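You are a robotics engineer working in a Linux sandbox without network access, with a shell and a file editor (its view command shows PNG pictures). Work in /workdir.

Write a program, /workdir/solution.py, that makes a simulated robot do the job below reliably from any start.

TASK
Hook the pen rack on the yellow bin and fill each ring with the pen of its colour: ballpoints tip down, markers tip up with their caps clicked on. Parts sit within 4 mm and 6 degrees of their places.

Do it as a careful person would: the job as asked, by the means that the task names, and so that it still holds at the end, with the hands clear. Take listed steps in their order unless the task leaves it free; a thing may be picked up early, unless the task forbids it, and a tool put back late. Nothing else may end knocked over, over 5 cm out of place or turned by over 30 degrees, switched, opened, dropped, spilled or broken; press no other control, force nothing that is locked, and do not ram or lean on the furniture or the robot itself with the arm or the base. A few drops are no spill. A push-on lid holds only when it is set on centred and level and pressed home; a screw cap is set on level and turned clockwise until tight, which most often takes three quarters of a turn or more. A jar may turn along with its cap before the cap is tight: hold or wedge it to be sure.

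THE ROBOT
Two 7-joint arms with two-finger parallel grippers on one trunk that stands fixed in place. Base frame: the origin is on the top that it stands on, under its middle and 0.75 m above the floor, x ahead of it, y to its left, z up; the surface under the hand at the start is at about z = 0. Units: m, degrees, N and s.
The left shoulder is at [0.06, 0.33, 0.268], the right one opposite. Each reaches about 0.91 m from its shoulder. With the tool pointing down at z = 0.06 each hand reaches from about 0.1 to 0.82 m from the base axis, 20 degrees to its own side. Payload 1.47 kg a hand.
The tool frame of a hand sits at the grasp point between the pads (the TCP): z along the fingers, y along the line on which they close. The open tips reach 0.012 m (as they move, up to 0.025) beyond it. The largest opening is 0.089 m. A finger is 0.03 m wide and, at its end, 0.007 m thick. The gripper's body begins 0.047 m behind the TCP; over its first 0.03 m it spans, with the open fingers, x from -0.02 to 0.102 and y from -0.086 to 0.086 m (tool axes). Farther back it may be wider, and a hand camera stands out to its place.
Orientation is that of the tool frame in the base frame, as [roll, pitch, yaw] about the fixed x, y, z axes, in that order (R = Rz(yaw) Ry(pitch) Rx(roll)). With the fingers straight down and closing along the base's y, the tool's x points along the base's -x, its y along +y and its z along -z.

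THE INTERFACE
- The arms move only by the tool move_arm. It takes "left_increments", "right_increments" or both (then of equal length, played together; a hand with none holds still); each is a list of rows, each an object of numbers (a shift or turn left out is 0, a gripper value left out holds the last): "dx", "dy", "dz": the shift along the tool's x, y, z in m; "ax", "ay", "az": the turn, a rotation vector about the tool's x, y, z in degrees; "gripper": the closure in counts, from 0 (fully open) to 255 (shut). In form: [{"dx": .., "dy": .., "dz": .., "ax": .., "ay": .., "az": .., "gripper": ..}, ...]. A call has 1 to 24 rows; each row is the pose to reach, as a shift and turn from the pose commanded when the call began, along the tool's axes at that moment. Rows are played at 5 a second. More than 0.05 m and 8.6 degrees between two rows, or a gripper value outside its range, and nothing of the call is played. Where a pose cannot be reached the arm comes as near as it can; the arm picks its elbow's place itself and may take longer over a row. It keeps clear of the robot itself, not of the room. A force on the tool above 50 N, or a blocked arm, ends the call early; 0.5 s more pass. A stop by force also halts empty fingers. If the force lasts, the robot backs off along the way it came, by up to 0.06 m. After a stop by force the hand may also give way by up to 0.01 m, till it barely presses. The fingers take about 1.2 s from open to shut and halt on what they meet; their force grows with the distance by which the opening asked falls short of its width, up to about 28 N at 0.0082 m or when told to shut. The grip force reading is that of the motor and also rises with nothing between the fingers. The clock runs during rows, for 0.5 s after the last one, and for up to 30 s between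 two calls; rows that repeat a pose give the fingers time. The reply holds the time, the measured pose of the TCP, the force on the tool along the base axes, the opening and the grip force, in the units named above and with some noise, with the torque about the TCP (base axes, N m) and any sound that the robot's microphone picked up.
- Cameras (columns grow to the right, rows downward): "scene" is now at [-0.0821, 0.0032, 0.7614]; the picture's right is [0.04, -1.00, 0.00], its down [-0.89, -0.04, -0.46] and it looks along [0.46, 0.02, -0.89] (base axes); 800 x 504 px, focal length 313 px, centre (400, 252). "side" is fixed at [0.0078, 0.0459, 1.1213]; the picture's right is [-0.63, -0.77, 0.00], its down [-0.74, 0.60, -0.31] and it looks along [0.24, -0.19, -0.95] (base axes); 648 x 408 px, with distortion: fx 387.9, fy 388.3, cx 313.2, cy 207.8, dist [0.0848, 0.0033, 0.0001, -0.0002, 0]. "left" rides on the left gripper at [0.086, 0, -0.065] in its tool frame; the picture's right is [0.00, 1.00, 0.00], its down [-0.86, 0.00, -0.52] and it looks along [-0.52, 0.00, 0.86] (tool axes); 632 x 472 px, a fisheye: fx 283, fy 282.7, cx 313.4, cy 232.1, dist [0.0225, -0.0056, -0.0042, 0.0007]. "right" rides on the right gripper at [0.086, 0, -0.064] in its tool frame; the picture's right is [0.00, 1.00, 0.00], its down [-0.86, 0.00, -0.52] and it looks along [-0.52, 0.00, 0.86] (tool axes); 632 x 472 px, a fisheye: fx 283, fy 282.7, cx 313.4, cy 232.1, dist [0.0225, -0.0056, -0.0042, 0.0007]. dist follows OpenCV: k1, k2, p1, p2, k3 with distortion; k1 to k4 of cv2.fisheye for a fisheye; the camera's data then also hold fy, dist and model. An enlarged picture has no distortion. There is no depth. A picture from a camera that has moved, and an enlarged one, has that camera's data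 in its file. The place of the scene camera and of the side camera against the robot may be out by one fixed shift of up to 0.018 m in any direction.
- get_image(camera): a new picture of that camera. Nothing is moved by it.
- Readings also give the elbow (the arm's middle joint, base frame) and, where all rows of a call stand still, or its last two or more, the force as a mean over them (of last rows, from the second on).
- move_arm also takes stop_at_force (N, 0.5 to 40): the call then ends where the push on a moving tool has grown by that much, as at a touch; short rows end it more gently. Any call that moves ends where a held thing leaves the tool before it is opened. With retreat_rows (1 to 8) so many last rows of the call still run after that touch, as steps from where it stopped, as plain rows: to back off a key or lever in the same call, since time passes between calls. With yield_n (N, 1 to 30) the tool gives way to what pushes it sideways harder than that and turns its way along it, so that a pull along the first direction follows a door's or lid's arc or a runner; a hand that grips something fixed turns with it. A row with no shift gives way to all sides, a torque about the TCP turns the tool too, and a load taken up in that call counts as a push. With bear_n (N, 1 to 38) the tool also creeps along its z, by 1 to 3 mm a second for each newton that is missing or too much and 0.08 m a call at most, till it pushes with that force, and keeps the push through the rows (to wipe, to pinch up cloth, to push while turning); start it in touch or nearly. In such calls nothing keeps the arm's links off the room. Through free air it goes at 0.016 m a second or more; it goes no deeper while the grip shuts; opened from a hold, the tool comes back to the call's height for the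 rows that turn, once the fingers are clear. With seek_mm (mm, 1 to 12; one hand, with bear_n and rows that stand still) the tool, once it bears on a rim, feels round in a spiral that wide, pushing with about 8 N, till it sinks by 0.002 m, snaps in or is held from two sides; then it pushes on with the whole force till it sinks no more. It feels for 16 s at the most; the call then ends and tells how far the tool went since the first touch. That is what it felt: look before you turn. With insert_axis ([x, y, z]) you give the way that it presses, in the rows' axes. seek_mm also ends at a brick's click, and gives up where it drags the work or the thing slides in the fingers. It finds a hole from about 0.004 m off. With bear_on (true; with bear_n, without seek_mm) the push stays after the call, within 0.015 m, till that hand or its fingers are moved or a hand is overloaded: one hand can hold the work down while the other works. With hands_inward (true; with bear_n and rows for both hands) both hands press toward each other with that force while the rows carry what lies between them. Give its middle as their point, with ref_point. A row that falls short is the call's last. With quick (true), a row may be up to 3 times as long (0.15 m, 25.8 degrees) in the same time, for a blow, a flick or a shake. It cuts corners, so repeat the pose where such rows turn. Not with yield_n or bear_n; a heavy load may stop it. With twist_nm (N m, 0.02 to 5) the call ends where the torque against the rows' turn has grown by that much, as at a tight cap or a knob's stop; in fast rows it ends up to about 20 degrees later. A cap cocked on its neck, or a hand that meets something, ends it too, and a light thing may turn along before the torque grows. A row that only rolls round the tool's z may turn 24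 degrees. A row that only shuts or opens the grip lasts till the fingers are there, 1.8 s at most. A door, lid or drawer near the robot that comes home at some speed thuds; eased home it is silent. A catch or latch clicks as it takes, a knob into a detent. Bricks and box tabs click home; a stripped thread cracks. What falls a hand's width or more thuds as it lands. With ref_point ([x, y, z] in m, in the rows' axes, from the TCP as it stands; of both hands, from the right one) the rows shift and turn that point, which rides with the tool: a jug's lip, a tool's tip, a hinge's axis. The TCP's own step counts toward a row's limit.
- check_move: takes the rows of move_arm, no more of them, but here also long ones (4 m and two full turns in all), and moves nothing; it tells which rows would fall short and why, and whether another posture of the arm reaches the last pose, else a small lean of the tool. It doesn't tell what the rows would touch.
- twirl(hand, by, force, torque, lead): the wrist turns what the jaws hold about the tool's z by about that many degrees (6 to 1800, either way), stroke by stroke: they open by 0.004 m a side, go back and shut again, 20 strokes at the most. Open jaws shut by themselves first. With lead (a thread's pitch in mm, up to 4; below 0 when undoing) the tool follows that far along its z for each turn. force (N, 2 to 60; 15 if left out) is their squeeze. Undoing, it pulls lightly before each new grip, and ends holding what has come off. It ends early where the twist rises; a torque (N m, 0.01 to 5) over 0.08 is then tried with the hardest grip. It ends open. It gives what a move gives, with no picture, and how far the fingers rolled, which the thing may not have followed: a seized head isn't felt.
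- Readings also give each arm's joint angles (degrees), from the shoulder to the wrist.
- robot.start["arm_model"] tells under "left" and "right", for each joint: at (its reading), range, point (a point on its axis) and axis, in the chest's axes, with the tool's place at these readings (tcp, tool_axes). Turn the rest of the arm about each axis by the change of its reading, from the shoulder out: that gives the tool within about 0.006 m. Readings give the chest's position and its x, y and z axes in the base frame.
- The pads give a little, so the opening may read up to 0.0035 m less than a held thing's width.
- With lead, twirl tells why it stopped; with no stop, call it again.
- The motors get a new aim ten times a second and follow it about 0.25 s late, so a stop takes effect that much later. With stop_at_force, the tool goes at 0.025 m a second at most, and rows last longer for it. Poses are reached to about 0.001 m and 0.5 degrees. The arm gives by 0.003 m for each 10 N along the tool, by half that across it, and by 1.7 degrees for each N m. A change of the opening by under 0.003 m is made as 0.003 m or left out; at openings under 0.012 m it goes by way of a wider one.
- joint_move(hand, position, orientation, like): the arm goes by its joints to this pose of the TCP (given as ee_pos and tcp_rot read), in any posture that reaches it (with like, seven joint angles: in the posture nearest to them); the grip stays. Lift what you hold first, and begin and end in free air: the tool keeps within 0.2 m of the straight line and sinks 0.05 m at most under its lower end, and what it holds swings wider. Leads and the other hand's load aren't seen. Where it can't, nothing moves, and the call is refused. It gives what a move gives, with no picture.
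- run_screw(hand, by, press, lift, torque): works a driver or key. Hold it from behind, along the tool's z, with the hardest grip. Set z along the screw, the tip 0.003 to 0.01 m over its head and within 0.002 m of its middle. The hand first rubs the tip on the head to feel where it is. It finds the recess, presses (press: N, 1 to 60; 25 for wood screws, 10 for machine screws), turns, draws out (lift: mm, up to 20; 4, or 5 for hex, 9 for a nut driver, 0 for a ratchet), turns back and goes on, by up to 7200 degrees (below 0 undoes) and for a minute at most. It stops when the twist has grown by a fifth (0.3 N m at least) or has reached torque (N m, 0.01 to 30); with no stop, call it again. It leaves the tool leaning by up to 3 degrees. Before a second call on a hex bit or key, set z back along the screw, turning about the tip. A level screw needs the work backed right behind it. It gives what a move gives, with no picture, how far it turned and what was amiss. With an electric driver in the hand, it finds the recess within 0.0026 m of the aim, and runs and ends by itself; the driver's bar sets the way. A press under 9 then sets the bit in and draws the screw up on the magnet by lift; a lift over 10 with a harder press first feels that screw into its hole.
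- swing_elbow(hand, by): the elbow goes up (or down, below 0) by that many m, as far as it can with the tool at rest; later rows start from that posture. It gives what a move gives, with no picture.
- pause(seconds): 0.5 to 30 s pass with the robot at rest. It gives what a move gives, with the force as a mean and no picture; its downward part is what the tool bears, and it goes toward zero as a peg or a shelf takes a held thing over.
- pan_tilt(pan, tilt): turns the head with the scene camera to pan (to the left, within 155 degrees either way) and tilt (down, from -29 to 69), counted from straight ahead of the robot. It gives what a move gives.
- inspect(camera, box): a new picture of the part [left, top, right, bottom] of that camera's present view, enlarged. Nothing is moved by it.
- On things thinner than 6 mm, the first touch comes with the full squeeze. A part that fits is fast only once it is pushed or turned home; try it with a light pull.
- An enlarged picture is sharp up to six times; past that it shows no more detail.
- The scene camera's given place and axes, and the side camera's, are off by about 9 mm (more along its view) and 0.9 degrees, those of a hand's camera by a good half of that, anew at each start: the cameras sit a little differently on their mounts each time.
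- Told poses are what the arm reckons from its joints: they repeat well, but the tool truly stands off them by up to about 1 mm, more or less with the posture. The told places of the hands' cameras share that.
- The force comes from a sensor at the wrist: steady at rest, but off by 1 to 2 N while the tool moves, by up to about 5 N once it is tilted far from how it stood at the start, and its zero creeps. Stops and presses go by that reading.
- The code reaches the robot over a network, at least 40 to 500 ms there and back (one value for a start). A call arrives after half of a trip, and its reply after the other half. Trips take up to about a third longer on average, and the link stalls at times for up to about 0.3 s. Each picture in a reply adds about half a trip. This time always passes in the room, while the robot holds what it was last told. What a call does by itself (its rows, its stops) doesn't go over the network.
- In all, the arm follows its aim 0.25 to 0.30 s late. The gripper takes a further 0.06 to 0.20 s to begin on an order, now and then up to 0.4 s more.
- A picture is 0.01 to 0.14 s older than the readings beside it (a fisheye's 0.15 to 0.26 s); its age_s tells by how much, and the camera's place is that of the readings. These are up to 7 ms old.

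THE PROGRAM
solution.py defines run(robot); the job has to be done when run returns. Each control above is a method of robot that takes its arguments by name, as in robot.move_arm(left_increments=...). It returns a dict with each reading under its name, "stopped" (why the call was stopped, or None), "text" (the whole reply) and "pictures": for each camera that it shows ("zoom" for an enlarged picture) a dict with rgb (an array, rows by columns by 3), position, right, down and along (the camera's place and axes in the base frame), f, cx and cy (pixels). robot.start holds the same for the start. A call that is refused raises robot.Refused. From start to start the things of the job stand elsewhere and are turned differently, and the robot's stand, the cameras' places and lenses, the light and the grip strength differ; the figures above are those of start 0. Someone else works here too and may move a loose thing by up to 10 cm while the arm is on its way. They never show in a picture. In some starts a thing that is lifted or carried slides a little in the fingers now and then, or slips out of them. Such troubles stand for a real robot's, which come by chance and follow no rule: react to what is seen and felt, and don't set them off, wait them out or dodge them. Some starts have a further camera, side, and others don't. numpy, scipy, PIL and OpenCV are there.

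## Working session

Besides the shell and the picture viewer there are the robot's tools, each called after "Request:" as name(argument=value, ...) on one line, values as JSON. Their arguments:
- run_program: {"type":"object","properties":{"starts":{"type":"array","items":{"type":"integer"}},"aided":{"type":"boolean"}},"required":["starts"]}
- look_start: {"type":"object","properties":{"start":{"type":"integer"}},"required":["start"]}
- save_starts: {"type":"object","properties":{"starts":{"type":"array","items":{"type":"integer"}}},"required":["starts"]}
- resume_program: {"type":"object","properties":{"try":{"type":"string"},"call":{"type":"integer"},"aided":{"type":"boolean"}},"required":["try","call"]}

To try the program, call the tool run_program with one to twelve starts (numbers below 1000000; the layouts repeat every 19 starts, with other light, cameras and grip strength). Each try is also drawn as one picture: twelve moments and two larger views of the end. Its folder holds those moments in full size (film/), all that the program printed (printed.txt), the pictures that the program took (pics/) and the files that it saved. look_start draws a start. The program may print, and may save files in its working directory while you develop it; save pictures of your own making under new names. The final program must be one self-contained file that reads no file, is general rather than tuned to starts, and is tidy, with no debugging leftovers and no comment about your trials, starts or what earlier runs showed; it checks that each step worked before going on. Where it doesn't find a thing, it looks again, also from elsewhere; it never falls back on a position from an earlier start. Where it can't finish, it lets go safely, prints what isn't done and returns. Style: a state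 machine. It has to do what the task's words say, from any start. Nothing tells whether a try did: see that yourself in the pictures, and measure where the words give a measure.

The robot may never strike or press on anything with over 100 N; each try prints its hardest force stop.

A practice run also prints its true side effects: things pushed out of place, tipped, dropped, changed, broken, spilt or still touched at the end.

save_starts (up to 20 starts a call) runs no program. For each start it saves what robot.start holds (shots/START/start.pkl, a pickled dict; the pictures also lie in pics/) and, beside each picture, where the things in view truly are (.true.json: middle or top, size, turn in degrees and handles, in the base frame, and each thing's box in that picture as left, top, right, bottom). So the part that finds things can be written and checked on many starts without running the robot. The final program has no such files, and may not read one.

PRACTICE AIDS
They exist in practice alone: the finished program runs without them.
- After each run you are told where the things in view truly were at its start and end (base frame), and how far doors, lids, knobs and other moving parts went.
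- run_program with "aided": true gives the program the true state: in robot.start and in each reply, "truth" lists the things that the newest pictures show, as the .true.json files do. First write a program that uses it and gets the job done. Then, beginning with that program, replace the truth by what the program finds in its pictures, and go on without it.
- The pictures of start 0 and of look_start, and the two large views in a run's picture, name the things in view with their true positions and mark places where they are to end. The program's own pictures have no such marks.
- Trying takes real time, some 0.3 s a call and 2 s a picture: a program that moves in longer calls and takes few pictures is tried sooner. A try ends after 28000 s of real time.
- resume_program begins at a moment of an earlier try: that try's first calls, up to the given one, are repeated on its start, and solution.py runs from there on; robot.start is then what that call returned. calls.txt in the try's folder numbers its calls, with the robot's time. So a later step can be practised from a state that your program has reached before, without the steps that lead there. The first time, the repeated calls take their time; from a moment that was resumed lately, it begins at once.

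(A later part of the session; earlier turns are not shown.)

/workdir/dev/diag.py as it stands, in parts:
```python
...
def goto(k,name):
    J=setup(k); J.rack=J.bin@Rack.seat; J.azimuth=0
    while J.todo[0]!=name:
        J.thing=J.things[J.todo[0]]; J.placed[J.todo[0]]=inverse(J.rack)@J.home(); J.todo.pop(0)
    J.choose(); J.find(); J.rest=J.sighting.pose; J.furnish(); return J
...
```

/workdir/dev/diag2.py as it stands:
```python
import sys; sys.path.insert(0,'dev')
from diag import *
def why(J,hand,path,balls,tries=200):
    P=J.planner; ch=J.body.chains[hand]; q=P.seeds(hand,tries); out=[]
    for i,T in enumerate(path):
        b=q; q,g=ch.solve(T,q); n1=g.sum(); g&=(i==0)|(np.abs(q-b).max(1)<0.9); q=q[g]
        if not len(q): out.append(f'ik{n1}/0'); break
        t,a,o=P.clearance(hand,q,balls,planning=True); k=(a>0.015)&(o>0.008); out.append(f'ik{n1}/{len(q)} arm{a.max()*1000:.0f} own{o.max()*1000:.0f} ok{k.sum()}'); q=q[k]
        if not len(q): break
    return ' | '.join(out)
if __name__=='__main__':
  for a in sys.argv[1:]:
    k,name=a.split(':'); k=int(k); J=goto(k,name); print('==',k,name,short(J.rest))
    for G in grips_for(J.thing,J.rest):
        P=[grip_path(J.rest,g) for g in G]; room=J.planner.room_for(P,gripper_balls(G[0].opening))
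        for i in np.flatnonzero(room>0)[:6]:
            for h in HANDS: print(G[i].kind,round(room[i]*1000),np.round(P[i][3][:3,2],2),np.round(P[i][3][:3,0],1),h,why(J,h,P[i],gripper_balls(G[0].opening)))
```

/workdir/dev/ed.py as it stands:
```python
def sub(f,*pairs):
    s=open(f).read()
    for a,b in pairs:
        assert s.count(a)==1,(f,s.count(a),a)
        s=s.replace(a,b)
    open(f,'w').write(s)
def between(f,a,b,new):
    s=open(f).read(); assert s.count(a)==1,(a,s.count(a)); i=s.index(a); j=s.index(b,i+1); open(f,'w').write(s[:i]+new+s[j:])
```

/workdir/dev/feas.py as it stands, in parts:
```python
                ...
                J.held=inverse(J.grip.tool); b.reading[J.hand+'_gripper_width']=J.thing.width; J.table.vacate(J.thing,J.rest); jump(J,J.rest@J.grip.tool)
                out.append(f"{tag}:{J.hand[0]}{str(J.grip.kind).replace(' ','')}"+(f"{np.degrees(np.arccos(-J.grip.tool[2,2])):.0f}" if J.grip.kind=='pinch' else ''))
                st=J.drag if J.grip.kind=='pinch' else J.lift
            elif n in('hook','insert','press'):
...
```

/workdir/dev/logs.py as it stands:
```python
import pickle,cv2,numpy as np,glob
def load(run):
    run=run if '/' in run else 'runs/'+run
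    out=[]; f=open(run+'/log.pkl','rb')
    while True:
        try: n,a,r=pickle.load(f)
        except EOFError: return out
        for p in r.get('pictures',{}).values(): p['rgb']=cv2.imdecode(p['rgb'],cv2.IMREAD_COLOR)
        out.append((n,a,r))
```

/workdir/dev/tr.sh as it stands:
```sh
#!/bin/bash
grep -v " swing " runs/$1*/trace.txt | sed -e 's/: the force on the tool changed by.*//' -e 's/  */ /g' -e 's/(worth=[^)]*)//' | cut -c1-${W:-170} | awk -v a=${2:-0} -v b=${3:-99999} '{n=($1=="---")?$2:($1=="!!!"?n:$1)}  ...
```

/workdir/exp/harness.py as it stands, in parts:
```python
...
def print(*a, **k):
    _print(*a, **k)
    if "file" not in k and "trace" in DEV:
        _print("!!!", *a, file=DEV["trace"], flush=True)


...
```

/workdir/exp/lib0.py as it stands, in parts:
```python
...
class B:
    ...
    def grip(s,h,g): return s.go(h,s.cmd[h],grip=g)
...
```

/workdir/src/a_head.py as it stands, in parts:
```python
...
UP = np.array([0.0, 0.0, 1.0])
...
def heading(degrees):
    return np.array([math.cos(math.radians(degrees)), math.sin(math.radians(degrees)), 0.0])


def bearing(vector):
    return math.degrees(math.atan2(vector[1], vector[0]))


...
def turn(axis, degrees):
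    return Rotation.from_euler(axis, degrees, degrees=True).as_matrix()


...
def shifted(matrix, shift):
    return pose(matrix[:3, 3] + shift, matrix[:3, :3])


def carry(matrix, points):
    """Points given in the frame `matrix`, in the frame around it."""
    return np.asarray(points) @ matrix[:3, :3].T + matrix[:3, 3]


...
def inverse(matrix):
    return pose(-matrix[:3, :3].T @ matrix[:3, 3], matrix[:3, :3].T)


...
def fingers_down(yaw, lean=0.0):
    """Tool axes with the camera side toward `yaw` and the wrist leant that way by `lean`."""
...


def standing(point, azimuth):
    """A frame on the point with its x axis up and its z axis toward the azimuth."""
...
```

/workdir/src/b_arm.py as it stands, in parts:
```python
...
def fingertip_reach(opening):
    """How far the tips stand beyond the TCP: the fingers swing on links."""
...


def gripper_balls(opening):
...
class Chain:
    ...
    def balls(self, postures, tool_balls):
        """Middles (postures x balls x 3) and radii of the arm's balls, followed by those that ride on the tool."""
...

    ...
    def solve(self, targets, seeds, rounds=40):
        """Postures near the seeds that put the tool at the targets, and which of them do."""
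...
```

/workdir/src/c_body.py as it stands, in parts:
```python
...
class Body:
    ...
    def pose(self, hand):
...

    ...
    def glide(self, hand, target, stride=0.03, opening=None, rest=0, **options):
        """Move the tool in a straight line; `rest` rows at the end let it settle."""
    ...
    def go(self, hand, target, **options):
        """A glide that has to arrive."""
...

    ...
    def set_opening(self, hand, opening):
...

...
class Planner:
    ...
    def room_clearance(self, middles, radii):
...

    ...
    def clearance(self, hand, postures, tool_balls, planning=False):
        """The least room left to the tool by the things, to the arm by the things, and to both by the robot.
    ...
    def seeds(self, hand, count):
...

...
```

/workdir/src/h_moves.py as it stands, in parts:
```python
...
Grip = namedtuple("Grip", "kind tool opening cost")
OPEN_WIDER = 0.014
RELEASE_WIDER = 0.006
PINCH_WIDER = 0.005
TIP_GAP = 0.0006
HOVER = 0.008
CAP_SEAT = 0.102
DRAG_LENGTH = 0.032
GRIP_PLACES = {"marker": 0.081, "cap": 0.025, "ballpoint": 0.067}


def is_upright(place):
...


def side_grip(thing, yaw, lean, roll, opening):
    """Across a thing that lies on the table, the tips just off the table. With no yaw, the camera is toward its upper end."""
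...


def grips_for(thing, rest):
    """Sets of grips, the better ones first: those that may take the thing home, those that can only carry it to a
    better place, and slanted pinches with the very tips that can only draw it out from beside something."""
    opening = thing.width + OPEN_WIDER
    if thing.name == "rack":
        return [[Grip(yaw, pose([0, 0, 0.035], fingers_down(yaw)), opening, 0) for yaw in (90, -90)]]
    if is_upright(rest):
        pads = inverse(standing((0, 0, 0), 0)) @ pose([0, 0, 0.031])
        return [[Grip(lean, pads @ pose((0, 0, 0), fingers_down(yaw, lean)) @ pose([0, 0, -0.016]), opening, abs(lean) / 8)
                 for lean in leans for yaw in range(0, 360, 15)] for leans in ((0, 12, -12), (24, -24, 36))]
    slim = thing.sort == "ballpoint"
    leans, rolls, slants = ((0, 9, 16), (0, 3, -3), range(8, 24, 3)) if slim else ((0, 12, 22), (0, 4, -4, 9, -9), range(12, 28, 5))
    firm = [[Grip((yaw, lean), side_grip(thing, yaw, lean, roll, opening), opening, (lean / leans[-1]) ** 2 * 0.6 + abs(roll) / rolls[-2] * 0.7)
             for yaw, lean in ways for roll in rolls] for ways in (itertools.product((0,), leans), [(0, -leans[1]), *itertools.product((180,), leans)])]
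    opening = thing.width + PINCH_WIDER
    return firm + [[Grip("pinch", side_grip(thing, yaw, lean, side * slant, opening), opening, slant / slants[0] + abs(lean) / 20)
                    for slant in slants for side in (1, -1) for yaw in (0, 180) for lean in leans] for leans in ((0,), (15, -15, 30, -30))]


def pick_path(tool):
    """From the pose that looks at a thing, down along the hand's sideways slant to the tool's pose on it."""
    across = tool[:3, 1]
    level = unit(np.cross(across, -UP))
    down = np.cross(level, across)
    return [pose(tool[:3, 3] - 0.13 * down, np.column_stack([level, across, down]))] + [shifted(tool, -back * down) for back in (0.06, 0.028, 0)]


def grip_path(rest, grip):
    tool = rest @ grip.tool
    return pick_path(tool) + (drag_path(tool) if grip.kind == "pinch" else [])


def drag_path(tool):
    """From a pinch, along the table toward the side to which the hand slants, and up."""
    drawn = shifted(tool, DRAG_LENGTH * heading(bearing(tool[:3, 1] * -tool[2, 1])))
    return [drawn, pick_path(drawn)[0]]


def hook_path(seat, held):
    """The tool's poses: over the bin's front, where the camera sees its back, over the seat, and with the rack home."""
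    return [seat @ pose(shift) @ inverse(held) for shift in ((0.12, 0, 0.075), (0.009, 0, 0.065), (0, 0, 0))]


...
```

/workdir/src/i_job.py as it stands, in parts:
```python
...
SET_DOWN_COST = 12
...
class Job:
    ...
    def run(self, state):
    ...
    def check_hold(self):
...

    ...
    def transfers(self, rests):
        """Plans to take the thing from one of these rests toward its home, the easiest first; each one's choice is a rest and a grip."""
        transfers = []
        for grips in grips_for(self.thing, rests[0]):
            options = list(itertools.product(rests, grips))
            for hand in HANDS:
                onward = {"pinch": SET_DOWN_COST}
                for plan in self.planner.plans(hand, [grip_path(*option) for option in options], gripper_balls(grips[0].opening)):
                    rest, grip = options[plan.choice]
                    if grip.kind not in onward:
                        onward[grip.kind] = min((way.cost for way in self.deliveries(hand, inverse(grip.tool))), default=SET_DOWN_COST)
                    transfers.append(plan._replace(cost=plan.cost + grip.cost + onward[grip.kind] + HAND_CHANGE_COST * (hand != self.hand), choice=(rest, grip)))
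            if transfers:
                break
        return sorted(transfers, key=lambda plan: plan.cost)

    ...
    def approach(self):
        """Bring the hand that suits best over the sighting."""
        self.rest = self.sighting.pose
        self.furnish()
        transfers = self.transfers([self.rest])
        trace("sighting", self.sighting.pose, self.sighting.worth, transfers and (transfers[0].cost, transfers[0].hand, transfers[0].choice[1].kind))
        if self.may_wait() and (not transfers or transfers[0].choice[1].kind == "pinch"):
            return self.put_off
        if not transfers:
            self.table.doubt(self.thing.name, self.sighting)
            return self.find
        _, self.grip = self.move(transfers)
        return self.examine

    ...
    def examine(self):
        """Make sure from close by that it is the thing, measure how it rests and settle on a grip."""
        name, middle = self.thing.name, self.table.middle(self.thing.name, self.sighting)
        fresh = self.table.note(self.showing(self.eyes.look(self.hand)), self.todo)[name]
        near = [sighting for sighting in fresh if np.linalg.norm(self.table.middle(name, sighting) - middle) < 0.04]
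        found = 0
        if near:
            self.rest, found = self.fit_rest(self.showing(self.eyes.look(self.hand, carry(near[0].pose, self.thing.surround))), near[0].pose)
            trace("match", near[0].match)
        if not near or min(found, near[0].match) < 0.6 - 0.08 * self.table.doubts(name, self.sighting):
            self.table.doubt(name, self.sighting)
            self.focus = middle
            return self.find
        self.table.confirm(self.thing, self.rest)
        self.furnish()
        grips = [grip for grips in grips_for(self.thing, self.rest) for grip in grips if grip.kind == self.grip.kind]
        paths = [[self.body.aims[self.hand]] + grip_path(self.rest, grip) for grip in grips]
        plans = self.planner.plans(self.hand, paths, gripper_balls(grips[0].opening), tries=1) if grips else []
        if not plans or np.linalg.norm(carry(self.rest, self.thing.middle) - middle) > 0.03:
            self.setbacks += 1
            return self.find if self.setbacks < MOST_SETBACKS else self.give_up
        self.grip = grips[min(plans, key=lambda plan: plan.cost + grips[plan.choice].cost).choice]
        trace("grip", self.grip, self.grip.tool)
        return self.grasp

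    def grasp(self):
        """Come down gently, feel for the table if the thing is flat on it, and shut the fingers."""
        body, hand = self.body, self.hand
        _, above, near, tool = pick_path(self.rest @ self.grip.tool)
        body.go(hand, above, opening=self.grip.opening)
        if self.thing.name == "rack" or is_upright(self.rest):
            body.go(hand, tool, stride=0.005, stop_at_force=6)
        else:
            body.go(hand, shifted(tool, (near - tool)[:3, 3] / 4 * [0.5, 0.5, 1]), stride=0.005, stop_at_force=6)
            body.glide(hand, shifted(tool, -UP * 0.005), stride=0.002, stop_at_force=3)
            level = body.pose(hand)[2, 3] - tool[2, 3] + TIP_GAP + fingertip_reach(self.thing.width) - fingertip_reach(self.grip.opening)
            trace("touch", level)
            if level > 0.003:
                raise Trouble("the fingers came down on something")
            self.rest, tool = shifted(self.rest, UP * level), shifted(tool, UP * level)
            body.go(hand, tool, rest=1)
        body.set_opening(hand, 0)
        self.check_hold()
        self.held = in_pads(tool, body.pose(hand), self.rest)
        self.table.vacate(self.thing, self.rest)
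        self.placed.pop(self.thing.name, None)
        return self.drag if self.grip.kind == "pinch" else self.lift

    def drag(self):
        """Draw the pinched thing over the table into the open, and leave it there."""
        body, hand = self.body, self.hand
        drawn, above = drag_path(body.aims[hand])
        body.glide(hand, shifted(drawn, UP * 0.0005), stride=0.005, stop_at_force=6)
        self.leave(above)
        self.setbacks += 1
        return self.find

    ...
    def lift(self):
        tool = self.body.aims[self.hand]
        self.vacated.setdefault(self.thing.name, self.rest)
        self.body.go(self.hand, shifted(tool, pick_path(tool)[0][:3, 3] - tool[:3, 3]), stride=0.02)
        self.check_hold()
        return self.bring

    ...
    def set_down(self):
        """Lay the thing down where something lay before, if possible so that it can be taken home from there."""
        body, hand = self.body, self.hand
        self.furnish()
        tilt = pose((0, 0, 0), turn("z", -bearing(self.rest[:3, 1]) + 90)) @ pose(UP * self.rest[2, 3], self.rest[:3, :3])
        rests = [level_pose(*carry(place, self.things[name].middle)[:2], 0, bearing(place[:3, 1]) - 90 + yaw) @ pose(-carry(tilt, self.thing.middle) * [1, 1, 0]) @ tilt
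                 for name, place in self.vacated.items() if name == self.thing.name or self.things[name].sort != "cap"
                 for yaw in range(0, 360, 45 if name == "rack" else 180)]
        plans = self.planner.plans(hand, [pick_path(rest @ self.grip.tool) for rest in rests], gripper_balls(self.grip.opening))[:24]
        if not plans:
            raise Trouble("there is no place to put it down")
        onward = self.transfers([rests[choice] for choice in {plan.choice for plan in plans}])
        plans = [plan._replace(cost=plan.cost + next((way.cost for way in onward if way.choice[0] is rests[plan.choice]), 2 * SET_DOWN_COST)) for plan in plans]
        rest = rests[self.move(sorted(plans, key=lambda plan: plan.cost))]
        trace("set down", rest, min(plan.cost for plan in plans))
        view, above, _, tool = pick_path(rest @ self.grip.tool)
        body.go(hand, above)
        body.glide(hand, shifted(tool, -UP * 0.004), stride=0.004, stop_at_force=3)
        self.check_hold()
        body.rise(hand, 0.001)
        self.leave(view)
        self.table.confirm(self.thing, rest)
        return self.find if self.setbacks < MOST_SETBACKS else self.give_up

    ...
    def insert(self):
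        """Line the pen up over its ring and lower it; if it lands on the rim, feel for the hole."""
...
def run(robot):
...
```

```bash
cd /workdir; python3 - <<'E'
import sys; sys.path.insert(0,'dev')
from ed import *
H='src/h_moves.py'
between(H,'def grips_for(','def pick_path','''def rake(thing, side, lean):
    """The shut fingers set down edge-on beside a lying thing, with the wrist leaning over it."""
    corner = [thing.length / 2, -side * (thing.radius / math.tan(math.radians(45 - lean / 2)) + 0.001), TIP_GAP - thing.radius]
    return pose(corner, fingers_down(90 * side, lean)) @ pose([-0.015, 0, -fingertip_reach(0)])


def grips_for(thing, rest):
    """Sets of grips, the better ones first: those that may take the thing home, those that can only carry it to a
    better place, and pinches and rakes that can only draw it out from beside something."""
    opening = thing.width + OPEN_WIDER
    if thing.name == "rack":
        return [[Grip(yaw, pose([0, 0, 0.035], fingers_down(yaw)), opening, 0) for yaw in (90, -90)]]
    if is_upright(rest):
        pads = inverse(standing((0, 0, 0), 0)) @ pose([0, 0, 0.031])
        return [[Grip(lean, pads @ pose((0, 0, 0), fingers_down(yaw, lean)) @ pose([0, 0, -0.016]), opening, abs(lean) / 8)
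                 for lean in leans for yaw in range(0, 360, 15)] for leans in ((0, 12, -12), (24, -24, 36))]
    slim = thing.sort == "ballpoint"
    leans, rolls, slants = ((0, 9, 16), (0, 3, -3), (8, 11, 14, 17)) if slim else ((0, 12, 22), (0, 4, -4, 9, -9), (12, 17, 22))
    firm = [[Grip((yaw, lean), side_grip(thing, yaw, lean, roll, opening), opening, (lean / leans[-1]) ** 2 * 0.6 + abs(roll) / rolls[-2] * 0.7)
             for yaw, lean in ways for roll in rolls] for ways in (itertools.product((0,), leans), [(0, -leans[1]), *itertools.product((180,), leans)])]
    opening = thing.width + RELEASE_WIDER
    pinches = [Grip("pinch", side_grip(thing, yaw, 0, side * slant, opening), opening, slant / slants[0])
               for slant in slants for side in (1, -1) for yaw in (0, 180)]
    return firm + [pinches, [Grip("rake", rake(thing, side, lean), 0, lean / 10) for side in (1, -1) for lean in (9, 12, 15, 18)]]


''')
between(H,'def pick_path(','def hook_path','''def pick_path(tool):
    """From the pose that looks at a thing down to the tool's pose on it."""
    return [tool @ pose([0, 0, -back]) for back in (0.13, 0.06, 0.028, 0)]


def drag_path(tool):
    """Along the table toward the side to which the hand slants, and up."""
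    drawn = shifted(tool, DRAG_LENGTH * heading(bearing(-tool[:3, 2])))
    return [drawn, pick_path(drawn)[0]]


def grip_path(rest, grip):
    tool = rest @ grip.tool
    return pick_path(tool) + (drag_path(tool) if grip.kind in DRAGS else [])


''')
sub(H,('PINCH_WIDER = 0.005\n',''),('DRAG_LENGTH = 0.032\n','DRAG_LENGTH = 0.032\nDRAGS = ("pinch", "rake")\n'))
J='src/i_job.py'
sub(J,('onward = {"pinch": SET_DOWN_COST}','onward = dict.fromkeys(DRAGS, SET_DOWN_COST)'),
('transfers[0].choice[1].kind == "pinch"','transfers[0].choice[1].kind in DRAGS'),
('''            body.go(hand, shifted(tool, (near - tool)[:3, 3] / 4 * [0.5, 0.5, 1]), stride=0.005, stop_at_force=6)
            body.glide(hand, shifted(tool, -UP * 0.005), stride=0.002, stop_at_force=3)
            level = body.pose(hand)[2, 3] - tool[2, 3] + TIP_GAP + fingertip_reach(self.thing.width) - fingertip_reach(self.grip.opening)
''','''            body.go(hand, tool @ pose([0, 0, -0.007]), stride=0.005, stop_at_force=6)
            body.glide(hand, tool @ pose([0, 0, 0.005]), stride=0.002, stop_at_force=3)
            growth = fingertip_reach(min(self.thing.width, self.grip.opening)) - fingertip_reach(self.grip.opening)
            level = body.pose(hand)[2, 3] - tool[2, 3] + TIP_GAP + growth
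'''),
('''        body.set_opening(hand, 0)
        self.check_hold()
        self.held = in_pads''','''        if self.grip.kind != "rake":
            body.set_opening(hand, 0)
            self.check_hold()
        self.held = in_pads'''),
('return self.drag if self.grip.kind == "pinch" else self.lift','return self.drag if self.grip.kind in DRAGS else self.lift'),
('_, above, near, tool = pick_path(self.rest','_, above, _, tool = pick_path(self.rest'),
('''        self.body.go(self.hand, shifted(tool, pick_path(tool)[0][:3, 3] - tool[:3, 3]), stride=0.02)
''','''        self.body.go(self.hand, pick_path(tool)[0], stride=0.02)
'''),
('Draw the pinched thing over','Draw the thing over'))
sub('dev/feas.py',("if J.grip.kind=='pinch' else ''","if J.grip.kind in DRAGS else ''"),("J.drag if J.grip.kind=='pinch'","J.drag if J.grip.kind in DRAGS"))
E
python3 dev/diag2.py 8:clear | cut -c1-250; (OMP_NUM_THREADS=1 OPENBLAS_NUM_THREADS=1 python3 -W ignore dev/feas.py 0 8 4 9 3 5 6 10 12 > dev/f1.txt 2>&1 &  OMP_NUM_THREADS=1 OPENBLAS_NUM_THREADS=1 python3 -W ignore dev/feas.py 11 7 17 13 14 15 16 18 1 > dev/f2.txt 2>&1; wait); cat dev/f1.txt dev/f2.txt
```

```text
== 8 clear <[261.3 401.8   5.2] rv[  0.   0. -85.] yaw-85.0>
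rake 1 [ 0.26  0.02 -0.97] [-1.  -0.1 -0.3] left ik26/26 arm132 own7 ok0
rake 1 [ 0.26  0.02 -0.97] [-1.  -0.1 -0.3] right ik92/92 arm132 own-53 ok0
rake 2 [ 0.31  0.03 -0.95] [-0.9 -0.1 -0.3] left ik31/31 arm142 own-1 ok0
rake 2 [ 0.31  0.03 -0.95] [-0.9 -0.1 -0.3] right ik94/94 arm142 own-70 ok0
0 rac:l-90 bla:l(0,0)@120 tea:r(0,12)@0 ora:r(0,22)@30 pur:r(0,22)@0 oraC:r0@-30 purC:r0@-45 red:l(0,9)@-75 whi:r(0,9)@15 blu:r(0,9)@0 cle:lpinch17 cle:l(0,0) cle:SET_DOWN cle:l(0,16)@120 63 44
8 rac:l90 bla:l(0,0)@165 tea:l(0,0)@-165 ora:r(180,22) ora:SET_DOWN ora:r(0,12)@30 pur:r(0,22)@0 oraC:l0@-45 purC:l0@-45 red:l(0,9)@15 whi:l(0,9)@0 blu:l(0,9)@0 cle:NONE 49 25
4 rac:l-90 bla:l(0,12)@150 tea:l(0,12)@-180 ora:l(0,0)@150 pur:l(0,12)@-180 oraC:r0@0 purC:r-12@-120 red:r(0,0)@15 whi:r(0,9)@0 blu:r(0,16)@15 cle:r(0,0)@-15 51 25
9 rac:l90 bla:l(0,12)@165 tea:l(180,22) tea:SET_DOWN tea:l(0,12)@165 ora:l(0,12)@150 pur:l(0,12)@-180 oraC:l0@-105 purC:l0@-120 red:r(0,0)@15 whi:r(0,9)@15 blu:l(0,0) blu:SET_DOWN blu:r(0,9)@0 cle:rpinch11 cle:r(0,16)@-15 68 37
3 rac:r90 bla:r(0,12)@-120 tea:r(0,12)@0 ora:r(0,22)@15 pur:r(0,22)@0 oraC:r0@-45 purC:r0@-15 red:r(0,9)@15 whi:r(0,9)@0 blu:r(0,16)@15 cle:lpinch8 cle:l(0,9) cle:SET_DOWN cle:l(0,9) cle:SET_DOWN cle:l(0,9) cle:SET_DOWN cle:l(0,9) cle:SET_DOWN cle:NONE 49 49
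5 rac:l90 bla:l(0,0)@-150 tea:l(0,0)@-150 ora:l(0,22)@0 pur:l(0,22)@0 oraC:l0@-30 purC:l0@-45 red:l(0,9)@15 whi:l(0,16)@0 blu:l(0,9)@0 cle:lpinch8 cle:l(0,9)@-15 45 25
6 rac:l-90 bla:l(0,0)@135 tea:l(0,22)@-180 ora:l(0,12)@150 pur:l(0,12)@-180 oraC:r0@-15 purC:r0@-60 red:r(0,0)@15 whi:r(0,9)@15 blu:l(0,0) blu:SET_DOWN blu:r(0,9)@0 cle:lpinch8 cle:l(0,9) cle:SET_DOWN cle:l(0,0) cle:SET_DOWN cle:r(0,9)@-15 75 43
10 rac:l-90 bla:l(0,0)@135 tea:r(0,12)@0 ora:r(0,12) ora:SET_DOWN ora:l(0,12)@150 pur:r(0,22)@0 oraC:r0@-45 purC:r0@-90 red:r(0,0)@15 whi:r(0,16)@15 blu:r(0,9)@0 cle:lpinch17 cle:r(0,9)@-15 60 35
12 rac:r90 bla:l(0,0)@150 tea:l(0,12)@-165 ora:r(0,0)@-180 pur:r(0,22)@0 oraC:r0@-75 purC:r0@-90 red:r(0,0)@15 whi:r(0,16)@0 blu:r(0,9)@0 cle:rpinch8 cle:r(0,16)@0 55 26
11 rac:l-90 bla:l(0,0)@150 tea:r(0,22)@0 ora:PUT_OFF pur:r(0,22)@-15 ora:r(0,22)@0 oraC:r0@-45 purC:r0@-105 red:r(0,0)@15 whi:r(0,9)@15 blu:r(0,9)@0 cle:lrake15 cle:r(0,0)@-15 53 26
7 rac:r90 bla:r(0,0)@-120 tea:r(0,12)@15 ora:r(0,22)@15 pur:r(0,22)@0 oraC:r0@-45 purC:r0@-60 red:r(0,0)@15 whi:r(0,9)@15 blu:r(0,16)@15 cle:lpinch17 cle:r(0,9)@-15 56 30
17 rac:r-90 bla:r(0,12)@-180 tea:l(180,22) tea:SET_DOWN tea:l(0,0)@-165 ora:r(0,0)@150 pur:r(0,0)@-180 oraC:r0@-105 purC:r0@-120 red:r(0,9)@-60 whi:r(0,16)@-30 blu:r(0,9) blu:SET_DOWN blu:r(0,16)@-30 cle:rpinch8 cle:r(0,9)@-30 57 28
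13 rac:l-90 bla:l(0,0)@150 tea:l(0,22)@-180 ora:l(0,12)@150 pur:l(0,12)@-180 oraC:r0@-15 purC:r0@-45 red:r(0,0)@15 whi:r(0,9)@15 blu:r(0,16)@15 cle:lpinch11 cle:r(0,0)@-15 55 28
14 rac:r-90 bla:l(0,0)@150 tea:l(0,22)@-165 ora:l(0,12)@150 pur:r(0,22)@0 oraC:r0@-60 purC:r0@-105 red:r(0,9)@15 whi:r(0,0)@15 blu:r(0,16)@15 cle:lpinch8 cle:l(0,9) cle:SET_DOWN cle:l(0,16) cle:SET_DOWN cle:r(0,9)@-15 67 36
15 rac:r90 bla:l(0,0)@135 tea:l(0,22)@-165 ora:l(0,12)@165 pur:r(0,0)@-180 oraC:r0@-75 purC:r0@-75 red:r(0,0)@15 whi:r(0,0)@15 blu:r(0,9)@0 cle:rpinch14 cle:r(0,0)@-15 66 35
16 rac:r90 bla:l(0,0)@150 tea:l(0,22)@-180 ora:r(0,22)@15 pur:r(0,22)@-15 oraC:r0@-45 purC:r0@-90 red:r(0,0)@15 whi:r(0,16)@0 blu:r(0,9)@0 cle:r(0,9)@-15 55 26
18 rac:r-90 bla:l(0,0)@135 tea:r(0,12)@0 ora:l(0,0)@165 pur:l(0,12)@-180 oraC:l0@-90 purC:r0@-60 red:r(0,0)@15 whi:r(0,9)@15 blu:r(0,16)@15 cle:lpinch14 cle:l(0,16) cle:SET_DOWN cle:r(0,9)@-15 65 34
1 rac:l-90 bla:l(0,12)@150 tea:r(0,22)@-15 ora:l(0,12)@165 pur:l(0,22)@-165 oraC:r0@0 purC:r0@135 red:r(0,0)@15 whi:r(0,0)@15 blu:r(0,16)@0 cle:lpinch11 cle:l(0,16) cle:SET_DOWN cle:l(0,0) cle:SET_DOWN cle:l(0,9) cle:SET_DOWN cle:l(0,9) cle:SET_DOWN cle:NONE 67 45
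```

```bash
cd /workdir; python3 - <<'E'
import sys; sys.path.insert(0,'dev')
from diag2 import *
J=goto(8,'clear'); balls=gripper_balls(0)
for lean in (6,9,12,15):
    g=Grip('rake',rake(J.thing,-1,lean),0,0); P=grip_path(J.rest,g); print(lean,np.round(P[3][:3,2],2),np.round(P[3][:3,3],3))
    for i,T in enumerate(P[:5]):
        m=carry(T,balls[:,:3]); r=J.planner.room_clearance(m,balls[:,3]); j=r.argmin()
        ch=J.body.chains['left']; q,ok=ch.solve(T,J.planner.seeds('left',300)); q=q[ok]; t,a,o=J.planner.clearance('left',q,balls,planning=True); qb=q[o.argmax()]
        mm,rr=ch.balls(qb[None],balls); link=np.r_[ch.ball_link,np.full(len(balls),7)]; D=np.linalg.norm(mm[0][:,None]-mm[0],axis=2)-rr[:,None]-rr
        M=((link<=1)[:,None]&(link>=4))|((link==2)[:,None]&(link>=5))|((link==3)[:,None]&(link>=6))|((link==4)[:,None]&(link==7)); D[~M]=9; u,v=np.unravel_index(D.argmin(),D.shape)
        print('   ',i,'room',round(r[j]*1000,1),np.round(balls[j],3),'own',round(o.max()*1000),link[u],link[v],np.round(mm[0][v],3),np.round(np.degrees(qb)))
E
```

```text
6 [ 0.1   0.01 -0.99] [0.286 0.334 0.026]
    0 room 21.3 [-0.011 -0.004  0.02   0.004] own 40 1 7 [0.172 0.324 0.227] [   6.  -63.   -7.  174.   -8.   62. -169.]
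    1 room -4.7 [-0.043  0.008 -0.095  0.016] own 43 0 7 [0.18  0.325 0.158] [ -42.  -13.   35.  153. -166.  -32.  -14.]
    2 room -7.6 [-0.043  0.008 -0.095  0.016] own 46 0 7 [0.183 0.325 0.126] [ 54.  -6. -49. 154. 167. -25.  21.]
    3 room -10.0 [-0.043  0.008 -0.095  0.016] own 50 0 7 [0.186 0.325 0.098] [ 74.  89. -91. 166. -85. -89. -87.]
    4 room -1.1 [-0.043 -0.008 -0.095  0.016] own 19 0 7 [0.154 0.323 0.098] [ 113.    7. -121.  161. -158.  -18.  -24.]
9 [ 0.16  0.01 -0.99] [0.285 0.334 0.027]
    0 room 25.4 [-0.011 -0.004  0.02   0.004] own 28 1 7 [0.161 0.323 0.222] [ -23.  -27.   16.  153. -169.  -45.  -11.]
    1 room 3.3 [-0.011 -0.004  0.02   0.004] own 36 0 7 [0.172 0.324 0.153] [ -26.  -15.   21.  156. -169.  -29.  -10.]
    2 room -0.7 [-0.043  0.008 -0.095  0.016] own 40 0 7 [0.177 0.324 0.121] [ -34.   -8.   29.  157. -169.  -22.  -10.]
    3 room -4.7 [-0.043  0.008 -0.095  0.016] own 47 0 7 [0.181 0.325 0.093] [  99.    3. -104.  156. -168.  -16.  -11.]
    4 room 4.9 [-0.043 -0.008 -0.095  0.016] own 16 0 7 [0.149 0.322 0.093] [ -31.   -7.   27.  163. -168.  -15.  -11.]
12 [ 0.21  0.02 -0.98] [0.284 0.334 0.027]
    0 room 30.1 [-0.011 -0.004  0.02   0.004] own 17 1 7 [0.15  0.322 0.216] [  58. -108.  -46.  175.  -57.  105. -124.]
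    1 room 6.5 [-0.011 -0.004  0.02   0.004] own 30 0 7 [0.164 0.323 0.147] [ 160.   19. -165.  159. -169.  -27.  -10.]
    2 room 4.9 [-0.008 -0.007 -0.009  0.008] own 34 0 7 [0.171 0.324 0.116] [ -24.  -11.   19.  160. -169.  -19.  -10.]
    3 room -0.7 [-0.043 -0.008 -0.095  0.016] own 42 0 7 [0.177 0.325 0.088] [ 44.  -5. -33. 161. 153. -13.  42.]
    4 room 11.1 [-0.043 -0.008 -0.095  0.016] own 11 0 7 [0.145 0.322 0.088] [ 128.   15. -149.  171. -132.  -15.  -62.]
15 [ 0.26  0.02 -0.97] [0.283 0.334 0.028]
    0 room 35.1 [-0.011 -0.004  0.02   0.004] own 7 1 7 [0.139 0.321 0.209] [ -18.  -37.   11.  160. -169.  -42.  -11.]
    1 room 9.7 [-0.011 -0.004  0.02   0.004] own 23 0 7 [0.157 0.323 0.141] [ -17.  -23.   12.  163. -169.  -25.  -10.]
    2 room 7.8 [-0.008 -0.007 -0.009  0.008] own 29 0 7 [0.166 0.323 0.11 ] [ -18.  -14.   13.  163. -169.  -17.  -10.]
    3 room 0.8 [-0.043 -0.008 -0.095  0.016] own 37 0 7 [0.173 0.324 0.083] [ 39. -10. -15. 170. 122. -11.  85.]
    4 room 17.3 [-0.043 -0.008 -0.095  0.016] own 6 0 7 [0.141 0.321 0.083] [ -13.  -13.    9.  168. -169.  -10.  -10.]
```

```bash
cd /workdir; python3 - <<'E'
import sys; sys.path.insert(0,'dev')
from ed import *
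H='src/h_moves.py'
sub(H,('DRAG_LENGTH = 0.032','DRAG_LENGTH = 0.026'),
('''def rake(thing, side, lean):
    """The shut fingers set down edge-on beside a lying thing, with the wrist leaning over it."""
    corner = [thing.length / 2, -side * (thing.radius / math.tan(math.radians(45 - lean / 2)) + 0.001), TIP_GAP - thing.radius]
    return pose(corner, fingers_down(90 * side, lean)) @ pose([-0.015, 0, -fingertip_reach(0)])
''','''def rake(thing, side, lean, tip):
    """The shut fingers set down edge-on beside a lying thing, with the wrist leaning over it and tipped along it."""
    aside = thing.radius / math.tan(math.radians(45 - lean / 2)) + 0.001
    corner = [thing.length / 2, -side * aside, TIP_GAP - thing.radius + 0.007 * abs(math.sin(math.radians(tip)))]
    return pose(corner, turn("y", tip) @ fingers_down(90 * side, lean)) @ pose([-0.015, 0, -fingertip_reach(0)])
'''),
('''    return firm + [pinches, [Grip("rake", rake(thing, side, lean), 0, lean / 10) for side in (1, -1) for lean in (9, 12, 15, 18)]]
''','''    rakes = [Grip("rake", rake(thing, side, lean, tip), 0, (lean + abs(tip)) / 10) for side in (1, -1) for lean in range(9, 20, 2) for tip in (0, 14, -14)]
    return firm + [pinches, rakes]
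'''))
sub('src/i_job.py',('gripper_balls(self.grip.opening))[:24]','gripper_balls(self.grip.opening))'))
E
python3 dev/diag2.py 8:clear | cut -c1-250
```

```text
== 8 clear <[261.3 401.8   5.2] rv[  0.   0. -85.] yaw-85.0>
rake 1 [ 0.26  0.02 -0.97] [-1.  -0.1 -0.3] left ik26/26 arm132 own7 ok0
rake 1 [ 0.26  0.02 -0.97] [-1.  -0.1 -0.3] right ik92/92 arm132 own-53 ok0
rake 1 [ 0.24  0.26 -0.94] [-1.  -0.  -0.3] left ik63/63 arm144 own30 ok25 | ik9/9 arm89 own33 ok9 | ik9/9 arm69 own36 ok9 | ik9/9 arm56 own41 ok9 | ik9/9 arm82 own30 ok9 | ik9/8 arm165 own30 ok8
rake 1 [ 0.24  0.26 -0.94] [-1.  -0.  -0.3] right ik88/88 arm144 own-6 ok0
rake 2 [ 0.29  0.03 -0.96] [-1.  -0.1 -0.3] left ik36/36 arm138 own1 ok0
rake 2 [ 0.29  0.03 -0.96] [-1.  -0.1 -0.3] right ik82/82 arm138 own-65 ok0
rake 1 [ 0.27  0.26 -0.93] [-1.  -0.  -0.3] left ik46/46 arm150 own24 ok27 | ik19/19 arm95 own28 ok13 | ik13/13 arm75 own33 ok13 | ik13/13 arm62 own38 ok9 | ik9/9 arm86 own26 ok9 | ik9/4 arm171 own23 ok4
rake 1 [ 0.27  0.26 -0.93] [-1.  -0.  -0.3] right ik82/82 arm150 own-13 ok0
rake 3 [ 0.32  0.03 -0.95] [-0.9 -0.1 -0.3] left ik30/30 arm145 own-4 ok0
rake 3 [ 0.32  0.03 -0.95] [-0.9 -0.1 -0.3] right ik89/89 arm145 own-76 ok0
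rake 2 [ 0.3   0.26 -0.92] [-0.9 -0.  -0.3] left ik51/51 arm156 own17 ok26 | ik25/25 arm102 own23 ok20 | ik20/20 arm82 own30 ok16 | ik16/16 arm69 own35 ok16 | ik15/15 arm90 own22 ok15 | ik15/10 arm178 own16 ok10
rake 2 [ 0.3   0.26 -0.92] [-0.9 -0.  -0.3] right ik95/95 arm156 own-19 ok0
```

```bash
cd /workdir; python3 - <<'E'
import sys; sys.path.insert(0,'dev')
from ed import *
sub('src/h_moves.py',('def hook_path(seat','''def grip_balls(grip):
    """The hand as it goes in for a grip. To draw a thing out, it may go as near as to brush what is beside it."""
    return gripper_balls(grip.opening) - [0, 0, 0, 0.002 * (grip.kind in DRAGS)]


def hook_path(seat'''))
sub('src/i_job.py',('options], gripper_balls(grips[0].opening)):','options], grip_balls(grips[0])):'),('paths, gripper_balls(grips[0].opening), tries=1) if grips else []','paths, grip_balls(self.grip), tries=1) if grips else []'))
E
cat > exp/e_first.py <<'E'
def EXPERIMENT(job):
    job.todo.insert(1, job.todo.pop(job.todo.index("clear")))
    job.waited.add("clear")
    job.run(job.survey)
E
python3 dev/build.py --exp exp/e_first.py --stop "state=='choose' and job.todo[0]=='black'"
```

```text
(no output)
```

Request:
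run_program(starts=[8,7], aided=true)

```text
start 8: the program ran to its end; ended at 160 s after 109 calls; force stops 0; side effects: none; picture: runs/026_start8/film.png
truly, at the start (base frame, m): pen rack middle [0.45, 0.544, 0.038], turned -97.0 degrees; permanent marker middle [0.239, 0.505, 0.009], turned 26.0 degrees; chart marker middle [0.203, 0.175, 0.008], turned 175.0 degrees; chart marker middle [0.277, 0.101, 0.008], turned 129.0 degrees; chart marker middle [0.133, 0.635, 0.009], turned -113.0 degrees; ballpoint pen middle [0.277, 0.667, 0.005], turned 164.0 degrees; ballpoint pen middle [0.191, 0.301, 0.005], turned 165.0 degrees; ballpoint pen middle [0.404, 0.672, 0.005], turned -112.0 degrees; ballpoint pen middle [0.267, 0.337, 0.005], turned 5.0 degrees; marker cap middle [0.311, 0.152, 0.021], turned -150.0 degrees; marker cap middle [0.4, 0.12, 0.021], turned -176.0 degrees; mains module middle [0.41, 0.02, 0.023], turned -90.0 degrees; jack carrier middle [0.33, 0.02, 0.023], turned -90.0 degrees; jack carrier middle [0.41, -0.05, 0.023], turned -90.0 degrees; fuse module middle [0.33, -0.05, 0.023], turned -90.0 degrees; blank module middle [0.25, 0.02, 0.023], turned -90.0 degrees
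truly, at the end (base frame, m): pen rack middle [0.38, 0.376, 0.106], turned -92.0 degrees; permanent marker middle [0.239, 0.505, 0.009], turned 26.0 degrees; chart marker middle [0.203, 0.175, 0.008], turned 175.0 degrees; chart marker middle [0.277, 0.101, 0.008], turned 129.0 degrees; chart marker middle [0.133, 0.635, 0.009], turned -113.0 degrees; ballpoint pen middle [0.277, 0.667, 0.005], turned 164.0 degrees; ballpoint pen middle [0.191, 0.301, 0.005], turned 165.0 degrees; ballpoint pen middle [0.404, 0.672, 0.005], turned -112.0 degrees; ballpoint pen middle [0.252, 0.334, 0.005], turned 1.0 degrees; marker cap middle [0.311, 0.152, 0.021], turned -150.0 degrees; marker cap middle [0.4, 0.12, 0.021], turned -176.0 degrees; white pen button middle [0.208, 0.369, 0.005], slid to -0.0 (shut 0.0, open 0.005); clear pen button middle [0.253, 0.263, 0.005], slid to -0.0 (shut 0.0, open 0.005); parts bin middle [0.377, 0.31, 0.055], turned -92.0 degrees; marker cap middle [0.263, 0.456, 0.01], turned 26.0 degrees; cable box lid middle [0.506, 0.3, -0.001], turned to -0.0 degrees (shut 0.0, open 105.0)
truly, parts that move: blue pen button slides from 0 (shut) to 5 (open) mm: -0 at the start, -0 to -0 on the way, -0 at the end; clear pen button slides from 0 (shut) to 5 (open) mm: -0 at the start, -0 to -0 on the way, -0 at the end; white pen button slides from 0 (shut) to 5 (open) mm: -0 at the start, -0 to -0 on the way, -0 at the end; cable box lid turns from 0 (shut) to 105 (open) degrees: -0 at the start, -0 to -0 on the way, -0 at the end
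clear: the left hand stopped 39 mm and 0 degrees short
clear: the left hand stopped 38 mm and 0 degrees short
clear: the left hand stopped 37 mm and 0 degrees short
clear: the left hand stopped 36 mm and 0 degrees short
clear: the left hand stopped 35 mm and 0 degrees short
clear: the left hand stopped 34 mm and 0 degrees short
sim 160 s, real 275 s, calls 109

start 7: the program ran to its end; ended at 148 s after 84 calls; force stops 0; side effects: none; picture: runs/026_start7/film.png
truly, at the start (base frame, m): pen rack middle [0.489, 0.131, 0.038], turned -97.0 degrees; permanent marker middle [0.247, 0.105, 0.009], turned 16.0 degrees; chart marker middle [0.176, -0.222, 0.008], turned -180.0 degrees; chart marker middle [0.2, -0.274, 0.008], turned 176.0 degrees; chart marker middle [0.081, 0.206, 0.009], turned -134.0 degrees; ballpoint pen middle [0.301, 0.296, 0.005], turned -166.0 degrees; ballpoint pen middle [0.194, -0.058, 0.005], turned 175.0 degrees; ballpoint pen middle [0.465, 0.29, 0.005], turned -47.0 degrees; ballpoint pen middle [0.264, -0.092, 0.005], turned 7.0 degrees; marker cap middle [0.507, -0.342, 0.021], turned 93.0 degrees; marker cap middle [0.392, -0.254, 0.021], turned -145.0 degrees; parts bin middle [0.381, -0.086, 0.055], turned -89.0 degrees; marker cap middle [0.261, 0.053, 0.01], turned 16.0 degrees; blue pen button middle [0.414, 0.242, 0.005], slid to -0.0 (shut 0.0, open 0.005); white pen button middle [0.2, 0.012, 0.005], slid to -0.0 (shut 0.0, open 0.005); cable box lid middle [0.506, -0.1, -0.001], turned to -0.0 degrees (shut 0.0, open 105.0)
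truly, at the end (base frame, m): pen rack middle [0.489, 0.133, 0.038], turned -97.0 degrees; permanent marker middle [0.247, 0.105, 0.009], turned 16.0 degrees; chart marker middle [0.176, -0.222, 0.008], turned -180.0 degrees; chart marker middle [0.2, -0.274, 0.008], turned 176.0 degrees; chart marker middle [0.081, 0.206, 0.009], turned -134.0 degrees; ballpoint pen middle [0.301, 0.296, 0.005], turned -166.0 degrees; ballpoint pen middle [0.194, -0.058, 0.005], turned 175.0 degrees; ballpoint pen middle [0.465, 0.29, 0.005], turned -47.0 degrees; ballpoint pen middle [0.264, -0.092, 0.005], turned 7.0 degrees; marker cap middle [0.507, -0.342, 0.021], turned 93.0 degrees; marker cap middle [0.392, -0.254, 0.021], turned -145.0 degrees
truly, parts that move: blue pen button slides from 0 (shut) to 5 (open) mm: -0 at the start, -0 to -0 on the way, -0 at the end; white pen button slides from 0 (shut) to 5 (open) mm: -0 at the start, -0 to -0 on the way, -0 at the end; cable box lid turns from 0 (shut) to 105 (open) degrees: -0 at the start, -0 to -0 on the way, -0 at the end; clear pen button slides from 0 (shut) to 5 (open) mm: -0 at the start, -0 to -0 on the way, -0 at the end; red pen button slides from 0 (shut) to 5 (open) mm: -0 at the start, -0 to -0 on the way, -0 at the end
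rack: the right hand stopped 19 mm and 0 degrees short
rack: the right hand stopped 18 mm and 0 degrees short
rack: the right hand stopped 19 mm and 0 degrees short
rack: the right hand stopped 18 mm and 1 degrees short
rack: the right hand stopped 19 mm and 0 degrees short
rack: the right hand stopped 19 mm and 0 degrees short
rack: the right hand stopped 21 mm and 0 degrees short
Not done: rack, clear, black, teal, orange, purple, orange cap, purple cap, red, white, blue.
sim 148 s, real 263 s, calls 84
```

```bash
cd /workdir; dev/tr.sh 026_start7 | grep -v -E " (find|choose) " | head -40; dev/tr.sh 026_start8 | grep -v -E " (find|choose) " | head -70
```

```text
--- 0 t=0 real=0 survey None
--- 5 t=10 real=15 sweep None
 18 bin <[381.5 -85.6 0. ] rv[ 0. 0. -88.9] yaw-88.9> 0.9756
--- 18 t=27 real=58 approach rack right
 18 sighting <[486.2 120.8 46. ] rv[ -0. -0. -96.] yaw-96.0> 0.9296 (np.float64(0.4759922113975284), 'right', -90)
--- 19 t=43 real=73 examine rack right
 23 rest <[488.1 121.1 46. ] rv[ -0. -0. -96.7] yaw-96.7> 0.9688
 23 match 0.9701
 23 grip (kind=-90 opening=0.0215 cost=0) <[ 0. 0. 35.] rv[ 127.3 -127.3 0. ] yaw-90.0>
--- 23 t=47 real=82 grasp rack right
--- 26 t=53 real=91 lift rack right
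--- 27 t=56 real=95 bring rack right
 27 deliveries [(cost=0.2991 hand=right choice=0) (cost=0.3254 hand=right choice=0) (cost=0.6221 hand=right choice=0)]
--- 28 t=58 real=100 hook rack right
 30 hold <[-0.1 1.1 0.8] rv[ 0.1 -0.1 -0.2] yaw-0.2> 0.8863
 30 bin <[379.7 -85.5 0. ] rv[ 0. 0. -89.] yaw-89.0> 1.0000
 33 stopped stopped in row 8 (right hand)
!!! rack: the right hand stopped 19 mm and 0 degrees short
--- 33 t=64 real=113 recover rack right
--- 34 t=66 real=117 bring rack right
 34 deliveries [(cost=0.0901 hand=right choice=0) (cost=0.2222 hand=right choice=0) (cost=0.4839 hand=right choice=0)]
--- 35 t=68 real=121 hook rack right
 37 hold <[-0. 0.1 -0. ] rv[-0. 0. -0.] yaw-0.0> 0.8696
 37 bin <[380.9 -84.9 0. ] rv[ 0. 0. -89.2] yaw-89.2> 1.0000
 40 stopped stopped in row 8 (right hand)
!!! rack: the right hand stopped 18 mm and 0 degrees short
--- 40 t=75 real=134 recover rack right
--- 41 t=77 real=137 bring rack right
 41 deliveries [(cost=0.0843 hand=right choice=0) (cost=0.1799 hand=right choice=0) (cost=0.7915 hand=right choice=0)]
--- 42 t=79 real=140 hook rack right
 44 hold <[-0. 0. -0.] rv[ 0. -0.1 -0. ] yaw-0.0> 0.8885
 44 bin <[379.8 -84.9 0. ] rv[ 0. 0. -89.] yaw-89.0> 1.0000
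 47 stopped stopped in row 8 (right hand)
!!! rack: the right hand stopped 19 mm and 0 degrees short
--- 47 t=86 real=154 recover rack right
--- 48 t=88 real=158 bring rack right
 48 deliveries [(cost=0.0818 hand=right choice=0) (cost=0.1485 hand=right choice=0) (cost=0.9254 hand=right choice=0)]
--- 49 t=90 real=161 hook rack right
 51 hold <[ 0. -0. -0.] rv[0. 0.1 0. ] yaw0.0> 0.8923
 51 bin <[379.7 -85. 0. ] rv[ 0. 0. -89.] yaw-89.0> 1.0000
--- 0 t=0 real=0 survey None
--- 4 t=6 real=10 sweep None
 17 bin <[378.4 312.7 0. ] rv[ 0. 0. -89.1] yaw-89.1> 0.9380
--- 17 t=24 real=53 approach rack left
 17 sighting <[443.2 530. 46. ] rv[ -0. -0. -96.] yaw-96.0> 0.7911 (np.float64(0.6137888553192329), 'left', 90)
--- 18 t=40 real=69 examine rack left
 22 rest <[450.6 534.3 46. ] rv[ -0. -0. -96.8] yaw-96.8> 0.9792
 22 match 0.9982
 22 grip (kind=90 opening=0.0215 cost=0) <[ 0. 0. 35.] rv[127.3 127.3 0. ] yaw90.0>
--- 22 t=44 real=81 grasp rack left
--- 25 t=51 real=91 lift rack left
--- 26 t=53 real=95 bring rack left
 26 deliveries [(cost=0.1811 hand=left choice=0) (cost=0.2941 hand=left choice=0) (cost=0.5576 hand=left choice=0)]
--- 27 t=55 real=99 hook rack left
 29 hold <[-1.8 -1.3 0.8] rv[-0.2 0.3 -0.2] yaw-0.2> 0.9678
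 29 bin <[383. 314.6 0. ] rv[ 0. 0. -88.9] yaw-88.9> 1.0000
 35 stopped stopped in row 6 (left hand)
 35 height -0.0008
--- 35 t=66 real=122 let_go rack left
--- 39 t=71 real=129 check rack left
 41 bin <[385.3 317. 0. ] rv[ 0. 0. -89.9] yaw-89.9> 0.9048
 41 check <[-1.3 -2.3 -1.2] rv[ 0.2 -0.1 0.9] yaw0.9> 0.9375
--- 41 t=72 real=132 approach clear left
 41 sighting <[260.2 402.1 5.2] rv[ 0. 0. -84.] yaw-84.0> 0.9588 (np.float64(16.612972392709427), 'left', 'rake')
--- 44 t=78 real=140 examine clear left
 48 rest <[261.5 401.5 5.2] rv[ 0. 0. -85.7] yaw-85.7> 0.6952 <[271.6 262.8 5.2] rv[ 0. 0. 93.8] yaw93.8> 0.5619
 48 match 0.9667
 48 grip (kind=rake opening=0 cost=2.5000) <[76. 17.4 23. ] rv[ 122.8 -125.8 -27.2] yaw-92.7>
--- 48 t=81 real=148 grasp clear left
 51 stopped stopped in row 7 (left hand)
 51 touch -0.0005
--- 52 t=88 real=159 drag clear left
--- 55 t=93 real=167 approach clear left
 55 sighting <[247.1 380. 5.3] rv[ -0.1 -0.1 -85.7] yaw-85.7> 1.0000 (np.float64(15.85471377068463), 'left', 'pinch')
--- 56 t=96 real=172 examine clear left
 60 rest <[251.6 399.3 5.2] rv[ 0. 0. -89.2] yaw-89.2> 0.6571 <[251. 260.5 5.2] rv[ 0. 0. 91.1] yaw91.1> 0.3905
 60 match 0.9281
 60 grip (kind=pinch opening=0.0155 cost=1.0000) <[67. -3.1 22. ] rv[ -0. -179.6 -12.6] yaw180.0>
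--- 60 t=99 real=181 grasp clear left
 62 stopped stopped in row 5 (left hand)
!!! clear: the left hand stopped 39 mm and 0 degrees short
--- 62 t=103 real=185 recover clear left
--- 64 t=106 real=189 approach clear left
 64 sighting <[251.6 399.3 5.2] rv[ 0. 0. -89.2] yaw-89.2> 1.0000 (np.float64(15.824612081786398), 'left', 'pinch')
--- 65 t=107 real=191 examine clear left
 69 rest <[251.7 399.5 5.2] rv[ 0. 0. -89.1] yaw-89.1> 0.6714 <[253. 260.1 5.2] rv[ 0. 0. 91.9] yaw91.9> 0.4048
 69 match 0.8330
 69 grip (kind=pinch opening=0.0155 cost=1.0000) <[67. -3.1 22. ] rv[ -0. -179.6 -12.6] yaw180.0>
--- 69 t=110 real=199 grasp clear left
 71 stopped stopped in row 5 (left hand)
!!! clear: the left hand stopped 38 mm and 0 degrees short
--- 71 t=113 real=203 recover clear left
--- 73 t=116 real=207 approach clear left
 73 sighting <[251.7 399.5 5.2] rv[ 0. 0. -89.1] yaw-89.1> 1.0000 (np.float64(15.816982087108327), 'left', 'pinch')
--- 74 t=118 real=209 examine clear left
 78 rest <[251.7 399.5 5.2] rv[ 0. 0. -89.1] yaw-89.1> 0.6810 <[253. 260.2 5.2] rv[ 0. 0. 91.9] yaw91.9> 0.3810
 78 match 0.8126
 78 grip (kind=pinch opening=0.0155 cost=1.0000) <[67. -3.1 22. ] rv[ -0. -179.6 -12.6] yaw180.0>
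--- 78 t=121 real=217 grasp clear left
 80 stopped stopped in row 5 (left hand)
!!! clear: the left hand stopped 37 mm and 0 degrees short
--- 80 t=124 real=221 recover clear left
--- 82 t=127 real=226 approach clear left
 82 sighting <[251.7 399.5 5.2] rv[ 0. 0. -89.1] yaw-89.1> 1.0000 (np.float64(15.811962360341141), 'left', 'pinch')
--- 83 t=128 real=227 examine clear left
 87 rest <[251.6 399.6 5.2] rv[ 0. 0. -89.1] yaw-89.1> 0.6905 <[252.9 262.8 5.2] rv[ 0. 0. 91.9] yaw91.9> 0.3810
 87 match 0.8495
 87 grip (kind=pinch opening=0.0155 cost=1.0000) <[67. -3.1 22. ] rv[ -0. -179.6 -12.6] yaw180.0>
--- 87 t=131 real=236 grasp clear left
 89 stopped stopped in row 5 (left hand)
```

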